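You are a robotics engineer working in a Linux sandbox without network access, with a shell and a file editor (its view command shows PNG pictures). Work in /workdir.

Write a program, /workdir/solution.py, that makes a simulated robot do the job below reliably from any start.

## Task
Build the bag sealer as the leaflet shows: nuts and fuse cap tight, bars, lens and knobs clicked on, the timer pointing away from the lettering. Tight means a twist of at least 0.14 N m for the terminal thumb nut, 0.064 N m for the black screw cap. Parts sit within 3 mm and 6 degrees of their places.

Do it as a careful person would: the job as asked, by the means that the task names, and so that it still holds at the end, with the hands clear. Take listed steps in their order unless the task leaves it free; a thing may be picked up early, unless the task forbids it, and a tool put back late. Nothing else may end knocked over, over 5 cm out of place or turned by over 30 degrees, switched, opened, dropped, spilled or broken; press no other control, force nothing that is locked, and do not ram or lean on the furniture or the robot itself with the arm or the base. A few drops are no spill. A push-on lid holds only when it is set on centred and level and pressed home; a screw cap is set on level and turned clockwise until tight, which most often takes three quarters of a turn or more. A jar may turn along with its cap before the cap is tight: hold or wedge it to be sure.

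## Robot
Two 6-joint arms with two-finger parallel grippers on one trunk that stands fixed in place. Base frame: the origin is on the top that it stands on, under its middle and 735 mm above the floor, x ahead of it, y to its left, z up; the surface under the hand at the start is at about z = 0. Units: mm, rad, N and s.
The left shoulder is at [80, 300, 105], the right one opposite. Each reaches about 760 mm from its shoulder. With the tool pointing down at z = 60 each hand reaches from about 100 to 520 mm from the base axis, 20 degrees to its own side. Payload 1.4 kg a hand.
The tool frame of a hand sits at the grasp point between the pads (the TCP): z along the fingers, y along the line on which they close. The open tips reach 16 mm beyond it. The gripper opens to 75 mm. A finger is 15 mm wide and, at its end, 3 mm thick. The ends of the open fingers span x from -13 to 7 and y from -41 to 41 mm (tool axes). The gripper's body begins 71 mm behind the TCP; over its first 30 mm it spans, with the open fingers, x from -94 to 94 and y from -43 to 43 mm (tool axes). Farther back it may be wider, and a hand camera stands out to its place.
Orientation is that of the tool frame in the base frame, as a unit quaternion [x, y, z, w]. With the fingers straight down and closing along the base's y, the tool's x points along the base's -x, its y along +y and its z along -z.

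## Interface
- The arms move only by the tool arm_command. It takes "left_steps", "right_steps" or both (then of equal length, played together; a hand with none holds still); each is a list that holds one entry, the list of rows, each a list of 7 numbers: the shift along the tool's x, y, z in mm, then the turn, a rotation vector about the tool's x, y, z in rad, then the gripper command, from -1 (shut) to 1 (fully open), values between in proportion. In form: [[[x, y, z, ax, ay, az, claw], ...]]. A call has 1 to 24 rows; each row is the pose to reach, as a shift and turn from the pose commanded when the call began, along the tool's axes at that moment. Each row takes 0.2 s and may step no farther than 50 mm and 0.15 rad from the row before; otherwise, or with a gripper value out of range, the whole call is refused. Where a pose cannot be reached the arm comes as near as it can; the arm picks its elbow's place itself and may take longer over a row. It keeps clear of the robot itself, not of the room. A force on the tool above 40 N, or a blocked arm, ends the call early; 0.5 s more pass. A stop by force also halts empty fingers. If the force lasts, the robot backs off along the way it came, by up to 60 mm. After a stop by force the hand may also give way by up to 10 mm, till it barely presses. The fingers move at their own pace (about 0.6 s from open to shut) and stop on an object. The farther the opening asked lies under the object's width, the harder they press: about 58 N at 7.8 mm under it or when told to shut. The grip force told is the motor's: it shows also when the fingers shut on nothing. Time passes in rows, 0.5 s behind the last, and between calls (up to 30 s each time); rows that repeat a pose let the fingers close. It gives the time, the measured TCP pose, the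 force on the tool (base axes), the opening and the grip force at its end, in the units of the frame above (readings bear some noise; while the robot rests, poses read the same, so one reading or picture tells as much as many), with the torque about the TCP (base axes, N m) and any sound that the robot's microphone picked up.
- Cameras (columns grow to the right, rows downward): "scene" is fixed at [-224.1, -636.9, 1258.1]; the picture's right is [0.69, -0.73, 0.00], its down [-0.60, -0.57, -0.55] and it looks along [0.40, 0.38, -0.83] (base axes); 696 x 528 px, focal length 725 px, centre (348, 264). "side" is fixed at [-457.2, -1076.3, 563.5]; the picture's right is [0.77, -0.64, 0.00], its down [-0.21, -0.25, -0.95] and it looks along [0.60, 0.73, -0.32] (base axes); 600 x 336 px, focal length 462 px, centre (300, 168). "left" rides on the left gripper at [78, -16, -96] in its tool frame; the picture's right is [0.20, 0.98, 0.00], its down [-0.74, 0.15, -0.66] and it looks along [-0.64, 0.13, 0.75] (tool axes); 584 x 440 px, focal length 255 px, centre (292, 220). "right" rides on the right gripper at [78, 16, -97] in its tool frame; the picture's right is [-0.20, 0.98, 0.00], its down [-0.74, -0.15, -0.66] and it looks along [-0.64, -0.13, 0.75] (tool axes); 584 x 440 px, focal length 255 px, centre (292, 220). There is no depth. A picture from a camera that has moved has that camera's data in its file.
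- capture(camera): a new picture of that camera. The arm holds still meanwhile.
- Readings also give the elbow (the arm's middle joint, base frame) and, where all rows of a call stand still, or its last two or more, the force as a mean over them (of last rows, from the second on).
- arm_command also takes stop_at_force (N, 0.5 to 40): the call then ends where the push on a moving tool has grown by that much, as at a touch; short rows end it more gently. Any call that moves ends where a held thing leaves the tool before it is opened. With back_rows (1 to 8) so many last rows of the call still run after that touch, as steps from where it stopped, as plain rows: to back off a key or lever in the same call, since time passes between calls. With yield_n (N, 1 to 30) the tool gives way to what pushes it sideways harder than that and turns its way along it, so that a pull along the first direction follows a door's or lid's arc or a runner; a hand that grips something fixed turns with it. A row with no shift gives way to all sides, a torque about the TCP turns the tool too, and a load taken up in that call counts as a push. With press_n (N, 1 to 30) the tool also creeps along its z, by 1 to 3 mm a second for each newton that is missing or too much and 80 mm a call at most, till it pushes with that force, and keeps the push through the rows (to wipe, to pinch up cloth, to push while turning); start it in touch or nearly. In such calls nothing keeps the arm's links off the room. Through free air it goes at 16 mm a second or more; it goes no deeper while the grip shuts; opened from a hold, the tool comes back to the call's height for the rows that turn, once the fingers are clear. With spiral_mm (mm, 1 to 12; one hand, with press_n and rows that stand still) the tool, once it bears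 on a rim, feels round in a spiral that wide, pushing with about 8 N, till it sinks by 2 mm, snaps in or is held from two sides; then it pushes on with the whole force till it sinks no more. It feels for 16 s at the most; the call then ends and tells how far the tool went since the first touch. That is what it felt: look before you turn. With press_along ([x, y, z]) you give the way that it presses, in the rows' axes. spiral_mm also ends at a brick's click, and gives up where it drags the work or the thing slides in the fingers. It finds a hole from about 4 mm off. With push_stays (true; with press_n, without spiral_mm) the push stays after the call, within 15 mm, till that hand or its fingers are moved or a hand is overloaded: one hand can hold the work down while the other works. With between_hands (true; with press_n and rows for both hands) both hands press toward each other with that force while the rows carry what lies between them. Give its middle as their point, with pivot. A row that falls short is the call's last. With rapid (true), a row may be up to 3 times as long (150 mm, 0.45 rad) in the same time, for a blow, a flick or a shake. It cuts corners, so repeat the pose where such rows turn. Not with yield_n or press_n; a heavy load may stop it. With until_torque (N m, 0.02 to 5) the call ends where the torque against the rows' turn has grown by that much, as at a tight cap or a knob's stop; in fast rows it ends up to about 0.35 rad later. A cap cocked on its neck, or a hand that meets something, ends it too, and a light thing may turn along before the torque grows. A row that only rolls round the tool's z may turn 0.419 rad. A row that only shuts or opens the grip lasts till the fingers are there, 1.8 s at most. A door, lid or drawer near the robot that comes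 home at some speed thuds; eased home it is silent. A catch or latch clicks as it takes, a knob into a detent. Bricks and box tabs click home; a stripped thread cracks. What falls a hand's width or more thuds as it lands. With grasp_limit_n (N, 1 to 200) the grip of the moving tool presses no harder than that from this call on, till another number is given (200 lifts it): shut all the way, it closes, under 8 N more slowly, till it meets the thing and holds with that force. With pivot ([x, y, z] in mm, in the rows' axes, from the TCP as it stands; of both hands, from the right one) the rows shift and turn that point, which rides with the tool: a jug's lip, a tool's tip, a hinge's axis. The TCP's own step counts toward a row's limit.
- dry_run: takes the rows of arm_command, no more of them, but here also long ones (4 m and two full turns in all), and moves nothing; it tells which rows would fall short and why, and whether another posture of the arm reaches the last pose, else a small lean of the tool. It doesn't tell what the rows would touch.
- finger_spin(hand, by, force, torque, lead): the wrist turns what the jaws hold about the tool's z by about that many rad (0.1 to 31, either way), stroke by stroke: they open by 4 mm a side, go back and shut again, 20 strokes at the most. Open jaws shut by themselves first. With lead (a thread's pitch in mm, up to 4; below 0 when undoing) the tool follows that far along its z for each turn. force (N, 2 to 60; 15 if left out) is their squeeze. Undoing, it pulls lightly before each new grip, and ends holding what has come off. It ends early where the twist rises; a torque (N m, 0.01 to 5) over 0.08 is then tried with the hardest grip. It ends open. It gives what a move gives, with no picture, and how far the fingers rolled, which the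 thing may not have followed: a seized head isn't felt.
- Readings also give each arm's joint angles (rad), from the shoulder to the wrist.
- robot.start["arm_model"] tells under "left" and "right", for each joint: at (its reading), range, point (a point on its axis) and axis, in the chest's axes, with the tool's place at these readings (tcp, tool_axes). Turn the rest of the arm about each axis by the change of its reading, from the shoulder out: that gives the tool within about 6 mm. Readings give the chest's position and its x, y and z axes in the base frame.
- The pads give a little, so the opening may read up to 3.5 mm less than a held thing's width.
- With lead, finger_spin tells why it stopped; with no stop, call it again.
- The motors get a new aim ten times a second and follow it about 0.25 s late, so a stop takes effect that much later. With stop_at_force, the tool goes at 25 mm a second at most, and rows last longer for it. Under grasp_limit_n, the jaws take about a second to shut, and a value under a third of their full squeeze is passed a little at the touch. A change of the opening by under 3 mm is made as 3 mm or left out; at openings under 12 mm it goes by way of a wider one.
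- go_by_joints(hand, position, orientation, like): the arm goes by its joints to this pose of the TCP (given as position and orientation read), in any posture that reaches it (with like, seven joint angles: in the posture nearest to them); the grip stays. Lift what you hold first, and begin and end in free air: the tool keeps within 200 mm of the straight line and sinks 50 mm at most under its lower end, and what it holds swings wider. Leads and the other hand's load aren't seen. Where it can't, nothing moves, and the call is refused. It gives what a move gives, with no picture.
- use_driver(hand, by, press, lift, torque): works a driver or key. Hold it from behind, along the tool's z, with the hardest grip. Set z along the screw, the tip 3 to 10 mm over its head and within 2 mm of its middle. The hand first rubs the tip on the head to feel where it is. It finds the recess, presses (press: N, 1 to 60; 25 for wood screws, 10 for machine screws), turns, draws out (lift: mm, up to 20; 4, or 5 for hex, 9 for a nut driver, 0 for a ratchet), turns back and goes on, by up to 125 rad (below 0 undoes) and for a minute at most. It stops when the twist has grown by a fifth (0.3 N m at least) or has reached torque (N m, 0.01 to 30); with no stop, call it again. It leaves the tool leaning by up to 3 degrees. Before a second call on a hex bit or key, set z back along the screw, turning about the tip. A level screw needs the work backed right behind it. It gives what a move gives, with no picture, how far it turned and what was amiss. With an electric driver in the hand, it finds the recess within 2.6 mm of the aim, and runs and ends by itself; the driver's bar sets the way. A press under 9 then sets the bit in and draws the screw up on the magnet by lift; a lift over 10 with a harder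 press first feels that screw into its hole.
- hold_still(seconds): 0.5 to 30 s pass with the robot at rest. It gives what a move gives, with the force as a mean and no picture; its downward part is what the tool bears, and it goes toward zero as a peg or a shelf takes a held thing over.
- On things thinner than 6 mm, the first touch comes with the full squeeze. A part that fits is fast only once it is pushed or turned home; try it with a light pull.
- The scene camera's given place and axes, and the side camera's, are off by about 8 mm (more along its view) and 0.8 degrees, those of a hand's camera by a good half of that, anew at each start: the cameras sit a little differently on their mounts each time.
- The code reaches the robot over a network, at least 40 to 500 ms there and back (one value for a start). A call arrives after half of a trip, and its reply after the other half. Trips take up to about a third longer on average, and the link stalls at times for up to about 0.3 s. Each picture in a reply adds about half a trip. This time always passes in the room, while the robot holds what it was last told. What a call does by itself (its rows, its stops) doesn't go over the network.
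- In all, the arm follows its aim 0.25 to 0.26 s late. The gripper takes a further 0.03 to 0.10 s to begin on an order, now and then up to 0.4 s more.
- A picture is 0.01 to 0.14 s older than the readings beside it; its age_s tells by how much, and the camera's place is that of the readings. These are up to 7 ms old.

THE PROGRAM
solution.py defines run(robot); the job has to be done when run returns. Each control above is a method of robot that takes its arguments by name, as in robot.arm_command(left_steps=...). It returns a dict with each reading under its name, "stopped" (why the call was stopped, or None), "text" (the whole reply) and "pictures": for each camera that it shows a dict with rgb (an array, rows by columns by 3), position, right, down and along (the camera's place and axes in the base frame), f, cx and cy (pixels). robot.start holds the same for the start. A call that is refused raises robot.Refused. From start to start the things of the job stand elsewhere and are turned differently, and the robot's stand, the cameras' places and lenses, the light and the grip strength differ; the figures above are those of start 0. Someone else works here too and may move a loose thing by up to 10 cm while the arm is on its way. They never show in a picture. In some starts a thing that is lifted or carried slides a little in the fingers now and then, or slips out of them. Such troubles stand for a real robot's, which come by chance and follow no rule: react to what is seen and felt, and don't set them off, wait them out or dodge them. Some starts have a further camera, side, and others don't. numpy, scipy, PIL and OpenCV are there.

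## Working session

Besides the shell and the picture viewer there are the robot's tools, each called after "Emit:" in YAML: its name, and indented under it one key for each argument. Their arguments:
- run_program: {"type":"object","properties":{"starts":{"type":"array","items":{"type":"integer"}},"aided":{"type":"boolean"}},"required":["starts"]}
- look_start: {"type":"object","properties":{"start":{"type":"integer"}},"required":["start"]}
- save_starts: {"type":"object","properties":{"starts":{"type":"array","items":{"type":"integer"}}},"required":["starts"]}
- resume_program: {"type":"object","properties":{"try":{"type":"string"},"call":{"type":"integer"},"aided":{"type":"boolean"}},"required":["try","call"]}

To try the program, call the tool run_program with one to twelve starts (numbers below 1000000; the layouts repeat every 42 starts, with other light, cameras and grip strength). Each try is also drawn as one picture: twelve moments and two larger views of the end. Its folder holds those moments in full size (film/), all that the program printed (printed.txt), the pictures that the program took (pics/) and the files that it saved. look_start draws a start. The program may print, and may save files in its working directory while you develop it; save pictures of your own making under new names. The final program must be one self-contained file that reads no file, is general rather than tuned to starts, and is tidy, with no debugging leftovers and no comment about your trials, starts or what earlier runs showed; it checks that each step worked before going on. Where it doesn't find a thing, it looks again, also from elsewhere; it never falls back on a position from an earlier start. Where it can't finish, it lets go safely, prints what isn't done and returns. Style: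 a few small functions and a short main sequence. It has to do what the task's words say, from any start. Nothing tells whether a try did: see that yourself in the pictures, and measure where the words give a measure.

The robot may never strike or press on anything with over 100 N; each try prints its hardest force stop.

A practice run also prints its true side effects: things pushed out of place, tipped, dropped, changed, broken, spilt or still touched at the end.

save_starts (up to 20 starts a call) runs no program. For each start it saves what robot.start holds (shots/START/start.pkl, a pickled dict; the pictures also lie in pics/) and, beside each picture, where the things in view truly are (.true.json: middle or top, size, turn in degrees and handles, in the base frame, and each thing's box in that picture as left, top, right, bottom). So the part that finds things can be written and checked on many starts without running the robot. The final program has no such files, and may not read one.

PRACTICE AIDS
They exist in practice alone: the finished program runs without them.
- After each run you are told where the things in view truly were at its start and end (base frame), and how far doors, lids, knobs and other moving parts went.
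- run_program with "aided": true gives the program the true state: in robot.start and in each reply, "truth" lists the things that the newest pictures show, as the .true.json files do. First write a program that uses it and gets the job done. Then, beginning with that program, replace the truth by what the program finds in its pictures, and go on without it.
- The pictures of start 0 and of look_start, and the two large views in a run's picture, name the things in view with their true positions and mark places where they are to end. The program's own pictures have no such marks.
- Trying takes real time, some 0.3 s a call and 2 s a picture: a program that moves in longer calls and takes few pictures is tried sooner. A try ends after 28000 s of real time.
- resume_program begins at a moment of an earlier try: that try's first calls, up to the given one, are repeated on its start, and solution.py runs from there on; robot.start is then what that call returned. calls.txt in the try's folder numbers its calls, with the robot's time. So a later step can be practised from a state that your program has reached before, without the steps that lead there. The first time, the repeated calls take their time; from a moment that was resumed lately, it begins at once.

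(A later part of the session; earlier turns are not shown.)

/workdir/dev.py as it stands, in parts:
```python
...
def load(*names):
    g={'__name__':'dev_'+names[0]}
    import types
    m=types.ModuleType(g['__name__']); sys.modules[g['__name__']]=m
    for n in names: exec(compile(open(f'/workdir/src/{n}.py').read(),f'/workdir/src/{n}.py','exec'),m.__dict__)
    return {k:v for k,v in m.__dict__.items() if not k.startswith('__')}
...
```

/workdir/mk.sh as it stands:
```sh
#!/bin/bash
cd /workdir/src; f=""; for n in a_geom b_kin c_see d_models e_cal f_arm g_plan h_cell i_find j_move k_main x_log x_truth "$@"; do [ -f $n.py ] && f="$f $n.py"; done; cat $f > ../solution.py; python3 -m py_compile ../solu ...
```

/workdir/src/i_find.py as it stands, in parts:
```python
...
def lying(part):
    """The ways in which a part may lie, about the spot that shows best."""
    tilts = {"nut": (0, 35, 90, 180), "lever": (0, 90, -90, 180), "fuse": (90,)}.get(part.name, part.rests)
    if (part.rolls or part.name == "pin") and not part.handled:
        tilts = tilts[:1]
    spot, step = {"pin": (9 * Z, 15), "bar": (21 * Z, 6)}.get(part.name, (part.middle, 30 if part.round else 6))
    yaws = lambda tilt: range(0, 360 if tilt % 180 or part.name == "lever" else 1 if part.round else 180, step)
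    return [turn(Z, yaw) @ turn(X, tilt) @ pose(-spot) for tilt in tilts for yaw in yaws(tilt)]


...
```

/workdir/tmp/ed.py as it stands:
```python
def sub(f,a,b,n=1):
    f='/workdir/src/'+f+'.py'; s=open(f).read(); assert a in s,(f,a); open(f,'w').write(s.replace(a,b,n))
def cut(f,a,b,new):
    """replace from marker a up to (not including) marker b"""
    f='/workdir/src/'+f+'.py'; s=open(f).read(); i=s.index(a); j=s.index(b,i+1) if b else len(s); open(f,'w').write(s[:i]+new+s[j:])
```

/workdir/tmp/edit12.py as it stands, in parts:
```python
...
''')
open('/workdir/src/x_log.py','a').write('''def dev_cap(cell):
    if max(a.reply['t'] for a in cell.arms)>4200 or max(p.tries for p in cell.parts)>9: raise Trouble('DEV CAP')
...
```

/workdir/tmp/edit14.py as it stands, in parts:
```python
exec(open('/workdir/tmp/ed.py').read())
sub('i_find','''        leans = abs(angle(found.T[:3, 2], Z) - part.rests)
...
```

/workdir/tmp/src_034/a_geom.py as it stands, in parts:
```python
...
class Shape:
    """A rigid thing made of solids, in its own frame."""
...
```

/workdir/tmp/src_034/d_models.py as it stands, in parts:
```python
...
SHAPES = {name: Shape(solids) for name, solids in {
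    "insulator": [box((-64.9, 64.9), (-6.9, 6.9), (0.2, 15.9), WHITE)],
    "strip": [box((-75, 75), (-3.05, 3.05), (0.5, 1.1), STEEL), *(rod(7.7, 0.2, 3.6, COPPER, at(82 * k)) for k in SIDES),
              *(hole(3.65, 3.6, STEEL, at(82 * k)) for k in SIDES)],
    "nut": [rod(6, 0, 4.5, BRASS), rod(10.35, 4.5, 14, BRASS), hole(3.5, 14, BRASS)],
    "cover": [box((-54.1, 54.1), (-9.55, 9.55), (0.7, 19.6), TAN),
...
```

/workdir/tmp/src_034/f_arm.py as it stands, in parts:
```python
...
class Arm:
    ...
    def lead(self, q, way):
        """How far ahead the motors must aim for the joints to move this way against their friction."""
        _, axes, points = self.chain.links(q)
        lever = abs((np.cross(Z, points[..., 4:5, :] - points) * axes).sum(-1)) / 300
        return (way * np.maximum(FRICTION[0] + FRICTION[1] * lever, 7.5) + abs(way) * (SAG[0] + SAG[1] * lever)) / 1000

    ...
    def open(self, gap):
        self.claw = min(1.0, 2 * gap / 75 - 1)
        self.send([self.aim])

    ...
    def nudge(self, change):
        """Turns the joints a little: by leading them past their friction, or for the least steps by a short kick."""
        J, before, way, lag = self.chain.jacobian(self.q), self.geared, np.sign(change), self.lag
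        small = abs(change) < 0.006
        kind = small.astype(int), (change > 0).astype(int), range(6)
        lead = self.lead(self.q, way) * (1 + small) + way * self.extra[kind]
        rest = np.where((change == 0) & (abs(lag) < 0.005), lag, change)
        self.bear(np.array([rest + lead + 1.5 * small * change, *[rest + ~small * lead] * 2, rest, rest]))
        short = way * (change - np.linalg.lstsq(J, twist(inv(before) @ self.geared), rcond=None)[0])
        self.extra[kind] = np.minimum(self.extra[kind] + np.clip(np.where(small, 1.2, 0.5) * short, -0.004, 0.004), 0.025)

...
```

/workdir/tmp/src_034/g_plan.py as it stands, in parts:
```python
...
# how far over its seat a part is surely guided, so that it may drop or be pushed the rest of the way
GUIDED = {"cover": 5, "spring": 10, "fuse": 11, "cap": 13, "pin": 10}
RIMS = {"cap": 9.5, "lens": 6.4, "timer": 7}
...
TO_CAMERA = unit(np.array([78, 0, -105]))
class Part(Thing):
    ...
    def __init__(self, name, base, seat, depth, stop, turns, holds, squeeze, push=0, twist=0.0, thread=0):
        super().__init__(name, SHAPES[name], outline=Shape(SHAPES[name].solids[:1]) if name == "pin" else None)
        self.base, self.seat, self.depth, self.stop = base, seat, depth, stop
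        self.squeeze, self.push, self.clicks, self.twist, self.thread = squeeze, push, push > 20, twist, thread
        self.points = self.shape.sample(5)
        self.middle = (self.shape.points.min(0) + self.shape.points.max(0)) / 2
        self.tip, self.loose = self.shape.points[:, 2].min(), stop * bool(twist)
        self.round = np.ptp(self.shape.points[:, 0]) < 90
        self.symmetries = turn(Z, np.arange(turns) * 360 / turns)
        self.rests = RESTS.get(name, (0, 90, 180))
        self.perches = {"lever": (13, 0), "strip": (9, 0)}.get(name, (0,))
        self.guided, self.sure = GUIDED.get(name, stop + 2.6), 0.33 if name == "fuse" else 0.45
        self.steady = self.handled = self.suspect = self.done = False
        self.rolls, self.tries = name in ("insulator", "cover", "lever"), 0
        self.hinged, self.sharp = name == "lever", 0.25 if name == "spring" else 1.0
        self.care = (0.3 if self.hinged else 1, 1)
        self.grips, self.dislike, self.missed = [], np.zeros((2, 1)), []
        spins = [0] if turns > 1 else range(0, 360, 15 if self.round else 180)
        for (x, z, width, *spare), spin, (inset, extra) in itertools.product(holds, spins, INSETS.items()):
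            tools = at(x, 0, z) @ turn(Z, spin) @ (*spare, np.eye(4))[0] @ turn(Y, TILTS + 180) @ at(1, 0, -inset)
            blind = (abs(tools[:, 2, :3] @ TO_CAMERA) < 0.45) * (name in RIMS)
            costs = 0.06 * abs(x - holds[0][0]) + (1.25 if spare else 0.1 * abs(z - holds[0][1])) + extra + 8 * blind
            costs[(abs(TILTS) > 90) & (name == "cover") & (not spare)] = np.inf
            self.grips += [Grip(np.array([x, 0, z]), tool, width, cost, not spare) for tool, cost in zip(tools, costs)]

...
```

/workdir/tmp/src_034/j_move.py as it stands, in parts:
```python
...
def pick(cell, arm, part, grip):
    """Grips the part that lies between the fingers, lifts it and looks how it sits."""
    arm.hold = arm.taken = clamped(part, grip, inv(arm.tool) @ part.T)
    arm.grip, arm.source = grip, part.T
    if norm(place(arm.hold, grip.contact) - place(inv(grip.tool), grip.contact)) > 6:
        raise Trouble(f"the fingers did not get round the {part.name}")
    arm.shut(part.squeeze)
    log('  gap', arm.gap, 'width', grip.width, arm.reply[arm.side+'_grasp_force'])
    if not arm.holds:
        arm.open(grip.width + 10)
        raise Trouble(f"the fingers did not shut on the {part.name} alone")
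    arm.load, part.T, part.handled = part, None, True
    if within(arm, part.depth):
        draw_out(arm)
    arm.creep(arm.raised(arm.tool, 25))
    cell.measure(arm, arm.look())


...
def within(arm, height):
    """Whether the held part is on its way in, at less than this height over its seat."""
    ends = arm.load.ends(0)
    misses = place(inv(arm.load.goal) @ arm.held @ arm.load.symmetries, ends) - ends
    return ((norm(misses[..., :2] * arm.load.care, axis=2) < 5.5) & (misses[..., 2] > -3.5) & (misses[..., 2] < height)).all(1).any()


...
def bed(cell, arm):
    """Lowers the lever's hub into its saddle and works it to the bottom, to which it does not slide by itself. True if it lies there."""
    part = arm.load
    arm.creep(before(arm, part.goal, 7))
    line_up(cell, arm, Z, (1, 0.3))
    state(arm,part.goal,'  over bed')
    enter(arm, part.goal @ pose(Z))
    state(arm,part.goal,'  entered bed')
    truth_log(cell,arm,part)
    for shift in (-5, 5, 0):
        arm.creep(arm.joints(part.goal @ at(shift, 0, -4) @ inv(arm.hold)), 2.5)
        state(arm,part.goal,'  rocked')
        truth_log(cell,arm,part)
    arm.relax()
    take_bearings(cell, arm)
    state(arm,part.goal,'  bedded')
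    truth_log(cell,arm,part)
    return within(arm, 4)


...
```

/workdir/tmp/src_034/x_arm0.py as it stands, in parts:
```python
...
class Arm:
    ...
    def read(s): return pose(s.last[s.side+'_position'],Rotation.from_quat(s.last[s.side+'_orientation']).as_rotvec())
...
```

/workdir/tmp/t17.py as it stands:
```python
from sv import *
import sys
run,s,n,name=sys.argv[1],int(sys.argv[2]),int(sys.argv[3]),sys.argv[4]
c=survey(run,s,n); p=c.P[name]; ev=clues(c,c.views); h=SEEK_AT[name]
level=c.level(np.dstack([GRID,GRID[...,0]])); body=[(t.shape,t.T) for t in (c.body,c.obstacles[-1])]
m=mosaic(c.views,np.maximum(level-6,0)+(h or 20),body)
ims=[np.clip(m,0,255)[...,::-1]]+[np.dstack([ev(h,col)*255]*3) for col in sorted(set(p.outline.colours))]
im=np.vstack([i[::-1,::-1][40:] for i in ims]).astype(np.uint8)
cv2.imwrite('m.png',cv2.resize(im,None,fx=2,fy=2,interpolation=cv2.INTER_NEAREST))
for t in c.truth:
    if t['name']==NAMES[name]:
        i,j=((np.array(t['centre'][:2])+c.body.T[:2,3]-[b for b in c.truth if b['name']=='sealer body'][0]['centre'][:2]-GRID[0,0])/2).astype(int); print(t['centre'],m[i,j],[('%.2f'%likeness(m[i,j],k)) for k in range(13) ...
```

```bash
cd /workdir; python3 - <<'E'
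exec(open('/workdir/tmp/ed.py').read())
sub('g_plan','"cap": 13, "pin": 10}','"cap": 13, "pin": 6}')
sub('g_plan','''            blind = (abs(tools[:, 2, :3] @ TO_CAMERA) < 0.45) * (name in RIMS)
''','''            end_on = abs(tools[:, 2, :3] @ TO_CAMERA)
            blind = (end_on < 0.45) * (name in RIMS) + (end_on > 0.89) * (name == "pin")
''')
sub('j_move','''    return within(arm, 4)
''','''    return within(arm, 6)
''')
sub('j_move','''grip.contact)) > 6:''','''grip.contact)) > 4.5:''')
sub('f_arm','''        self.extra[kind] = np.minimum(''','''        nudged(self,change,short*way,lag,lead,self.extra[kind])
        self.extra[kind] = np.minimum(''')
open('/workdir/src/x_log.py','a').write('''NUDGE=open('nudge.txt','w')
def nudged(arm,change,left,lag,lead,extra):
    print(arm.side,arm.load.name if arm.load else '-','%.1f'%arm.reply['t'],*('%.1f'%(v*1000) for v in np.r_[arm.q,change,change-left,lag,lead,extra,arm.lead(arm.q,np.ones(6)),arm.lead(arm.q,-np.ones(6))]),file=NUDGE,flush=True)
''')
E
cat tmp/t5.py | head -20; sleep 200; cat tmp/o1.txt | tail -n +35; cd tmp; OMP_NUM_THREADS=1 python3 t5.py 034 37 1 spring 2>&1 | tail -14
```

```text
from sv import *
import sys
run,s,n,name=sys.argv[1],int(sys.argv[2]),int(sys.argv[3]),sys.argv[4]
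c=survey(run,s,n)
L=[t for t in c.truth if t['name']==NAMES[name]]
b=[t for t in c.truth if t['name']=='sealer body'][0]; sh=c.body.T[:3,3]-np.r_[b['centre'][:2],0]
print('shift',sh); 
for t in L: print(np.array(t['centre'])+sh,t['yaw'],t['tilt'])
ps=[p for p in c.parts if p.name==name and not p.done] or [c.P[name]]
for p in ps: p.handled=len(sys.argv)>6
for p in ps: p.T=None
verbose(); seek(c,ps,c.views)
ims=[]
for t in L[:int(sys.argv[5]) if len(sys.argv)>5 else 2]:
    P=np.array(t['centre'])+sh
    for v in facing(c.views,pose(P),[],5):
        ims.append(draw(v,[(p.shape,p.T) for p in ps if p.T is not None],2,around(v,P,75),others=c.scenery(*ps)))
mont(ims,5)
028:11 74s  | pin9 timer9 nut10 spring5
028:14 62s lever:MISSING | lever18
028:15 52s  | insulator3
028:17 101s  | bar12 pin9 timer2
028:18 47s  | 
028:19 68s lever:MISSING | lever18 timer2
028:21 49s  | 
shift [ 3.4 -3.8  0. ]
[294.4 295.2  27. ] -139.0 0
    spring 0.60 1 0.60 bur 0.03 [307.2 298.1  22.9] 16
    spring 0.15 1 0.15 bur 0.00 [  76.5 -431.4   19.2] 23
    spring 0.19 3 0.19 bur 0.00 [521.  232.1  26.9] 9
    spring 0.10 3 0.10 bur 0.01 [516.  187.8  17.4] 25
    spring 0.19 3 0.19 bur 0.00 [520.6 250.7  15. ] 94
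    spring 0.10 3 0.10 bur 0.00 [506.  144.1  18.5] 14
    spring 0.15 3 0.15 bur 0.00 [501.8  51.2  20. ] 9
    spring 0.10 3 0.10 bur 0.00 [515.6 208.2  19.1] 21
    spring 0.12 1 0.12 bur 0.00 [ 193.9 -522.2   19.8] 10
      down spring False 16.2 6.1  0.67 0.45
```

```bash
cd /workdir/tmp; cp m.png m1.png; OMP_NUM_THREADS=1 python3 t5.py 028 14 1 lever 2>&1 | tail -22 | cut -c1-110; OMP_NUM_THREADS=1 python3 t17.py 028 14 1 lever | tail -3
```

```text
shift [ 4.1 -4.5  0. ]
[466.1  63.5  31. ] -81.0 0
    lever 0.06 2 0.06 bur 0.00 [ 216.3 -220.3   30. ] 3
    lever -0.76 2 -0.76 bur 0.16 [ 204.8 -170.1   16.4] 14
    lever -0.69 2 -0.69 bur 0.14 [ 170.8 -167.6   18.4] 10
    lever 0.05 2 0.05 bur 0.00 [ 158.9 -194.2   34.1] 1
    lever 0.74 2 0.74 bur 0.00 [467.8  60.2  30.6] 0
      down lever True 0.1 0.3  0.73 0.73
[462.0, 68.0, 31.0] [ 64.7 115.7 122.8] ['0.00', '1.00', '0.00', '0.08', '0.00', '0.00', '0.05', '0.00', '0.00', '0.00', '0.00', '0.00', '0.00']
```

View /workdir/tmp/m1.png

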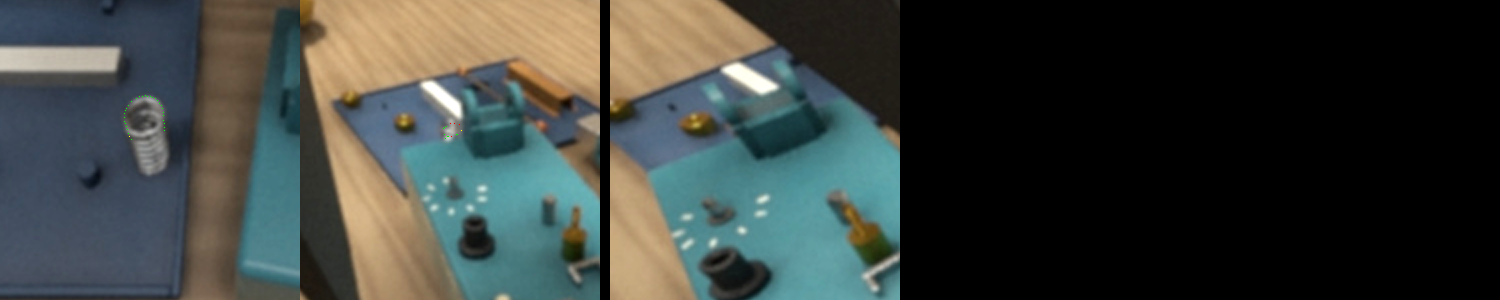

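View /workdir/tmp/m.png

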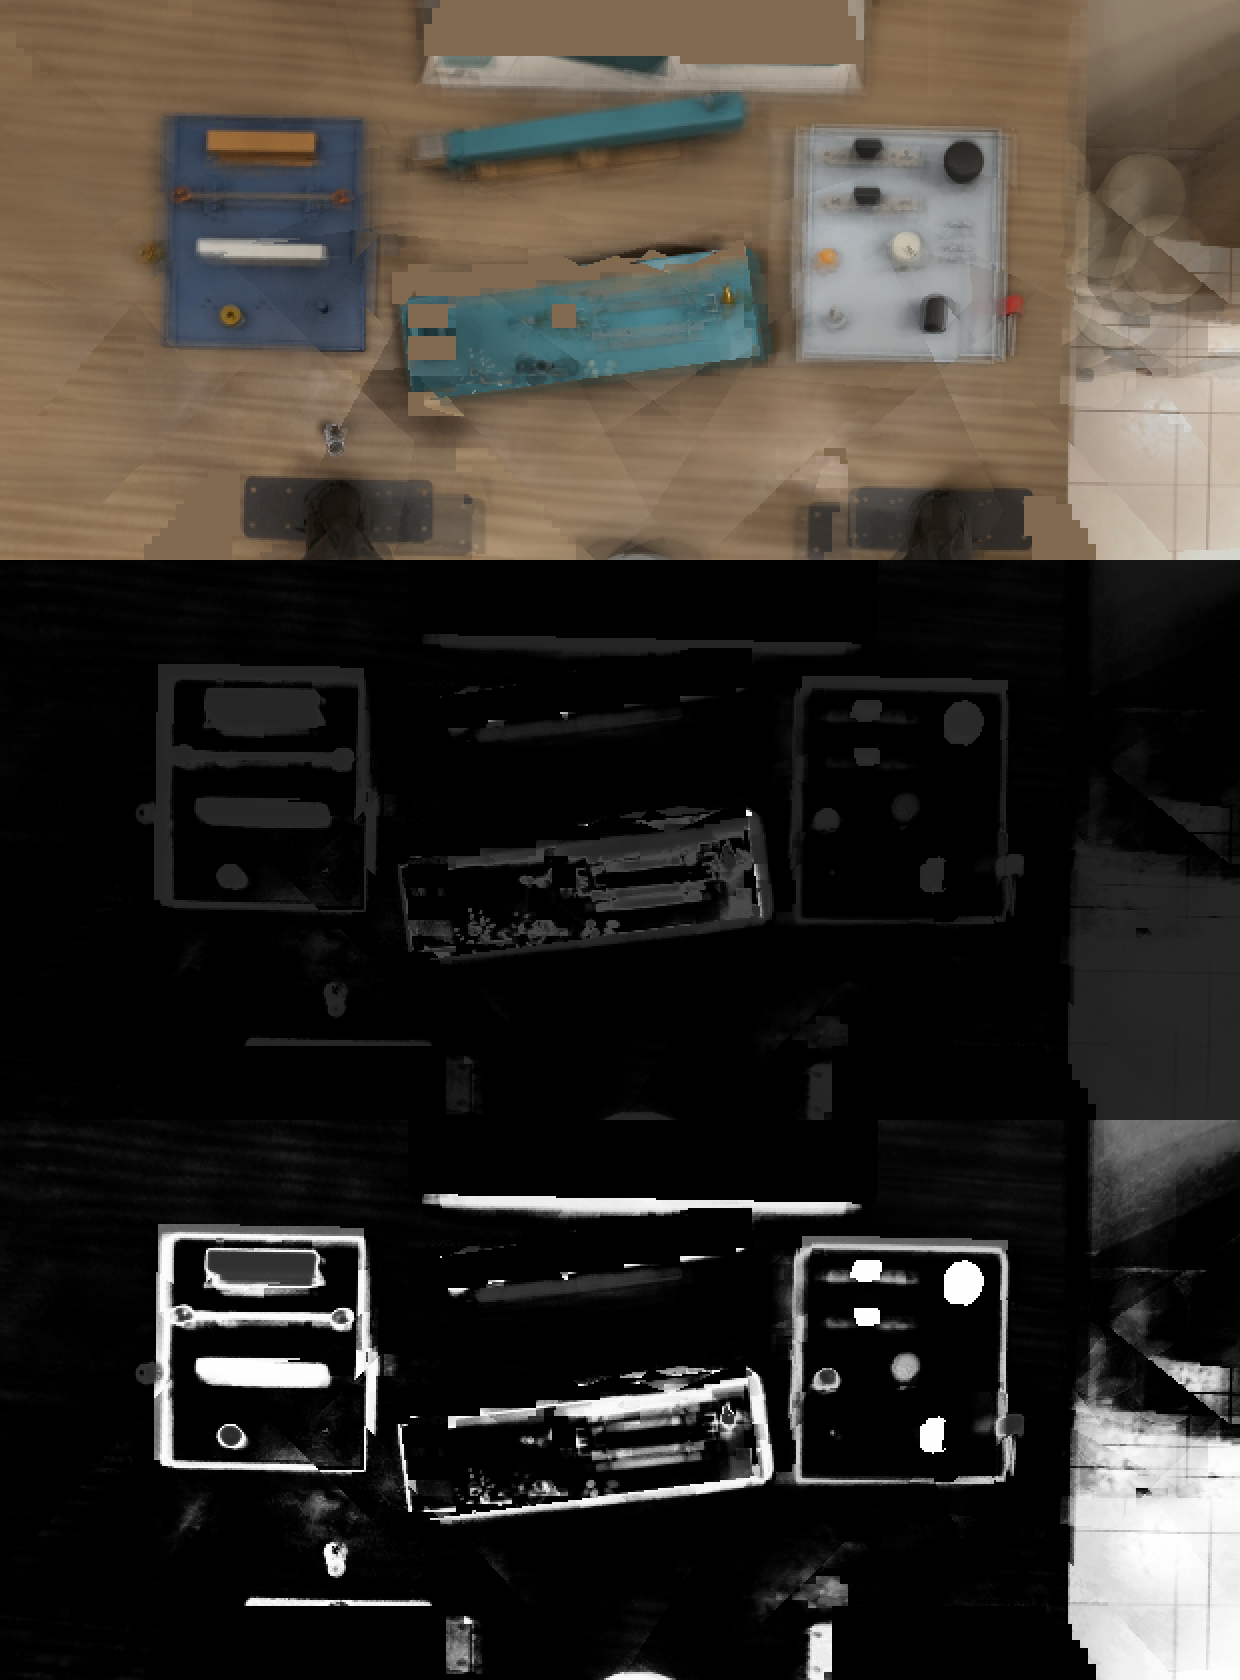

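```bash
cd /workdir; python3 - <<'E'
exec(open('/workdir/tmp/ed.py').read())
sub('g_plan','''outline=Shape(SHAPES[name].solids[:1]) if name == "pin" else None)''','''outline=Shape(SHAPES[name].solids[:{"pin": 1, "lever": 2}.get(name)]))''')
sub('i_find','''"bar": (21 * Z, 6)}''','''"bar": (21 * Z, 6), "lever": (139 * X, 6)}''')
E
./mk.sh; cd tmp; cat allseek.py | head -30; OMP_NUM_THREADS=1 timeout 560 python3 allseek.py 028:14 028:19 030:25 034:36 025:0 028:11 034:30 030:27 025:7 030:22
```

```text
"""allseek.py run:start[:n] ... : redo seek on saved surveys, list parts that are missing or wrong"""
from sv import *
import sys
def one(a):
    run,s,n=(a.split(':')+['1'])[:3]; c=survey(run,int(s),int(n))
    b=[t for t in c.truth if t['name']=='sealer body'][0]; sh=c.body.T[:3,3]-np.r_[b['centre'][:2],0]
    ps=[p for p in c.parts if not p.done]
    for p in ps: p.T=c.trays[1].T@SOCKET@at(0,0,6) if p.name=='fuse' else None
    c.rest.T=None if n=='1' else c.rest.T
    cnt={}
    def lg(*a):
        if a[0]=='   ': cnt[a[1]]=cnt.get(a[1],0)+1
    M.log=lg
    t0=time.time(); seek(c,ps,c.views); out=[]
    for p in ps:
        L=[t for t in c.truth if t['name']==NAMES[p.name]]
        if not L: out.append(p.name+':notruth'); continue
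        if p.T is None: out.append('%s:MISSING'%p.name); continue
        m=place(p.T,p.middle); t=min(L,key=lambda t:norm(t['centre']-m)); e=m-t['centre']-sh; tilt=angle(p.T[:3,2],Z)
        if norm(e)>17 and p.name!='lever' or (abs(tilt-t['tilt'])>12 and p.name!='pin'): out.append('%s:%s tilt %.0f/%d'%(p.name,e.round(),tilt,t['tilt']))
    return '%s %.0fs %s'%(a,time.time()-t0,' '.join(out))+' | '+' '.join('%s%d'%(k,v) for k,v in cnt.items() if v>1+(k in('nut','bar')))
if __name__=='__main__':
    with multiprocessing.Pool(2) as P:
        for r in P.imap(one,sys.argv[1:]): print(r,flush=True)
028:14 52s  | 
028:19 54s  | timer2
030:25 56s  | bar4
034:36 47s  | nut3
025:0 83s  | bar12 nut6
028:11 77s  | pin9 timer9 nut10 spring5
034:30 72s  | bar10
030:27 51s  | 
025:7 54s  | bar3
030:22 51s  | 
```

```bash
cd /workdir; ls runs/034_start40/film runs/034_start40/pics | head -40; ls runs | tail -3
```

```text
runs/034_start40/film:
00_0s.png
01_45s.png
02_137s.png
03_220s.png
04_427s.png
05_669s.png
06_921s.png
07_1134s.png
08_1568s.png
09_1949s.png
10_2522s.png
11_2669s.png

runs/034_start40/pics:
000_left.json
000_left.png
000_right.json
000_right.png
000_scene.json
000_scene.png
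000_side.json
000_side.png
012_left.json
012_left.png
016_left.json
016_left.png
019_left.json
019_left.png
023_left.json
023_left.png
026_left.json
026_left.png
030_left.json
030_left.png
034_left.json
034_left.png
038_left.json
038_left.png
042_left.json
034_start39
034_start40
034_start41
```

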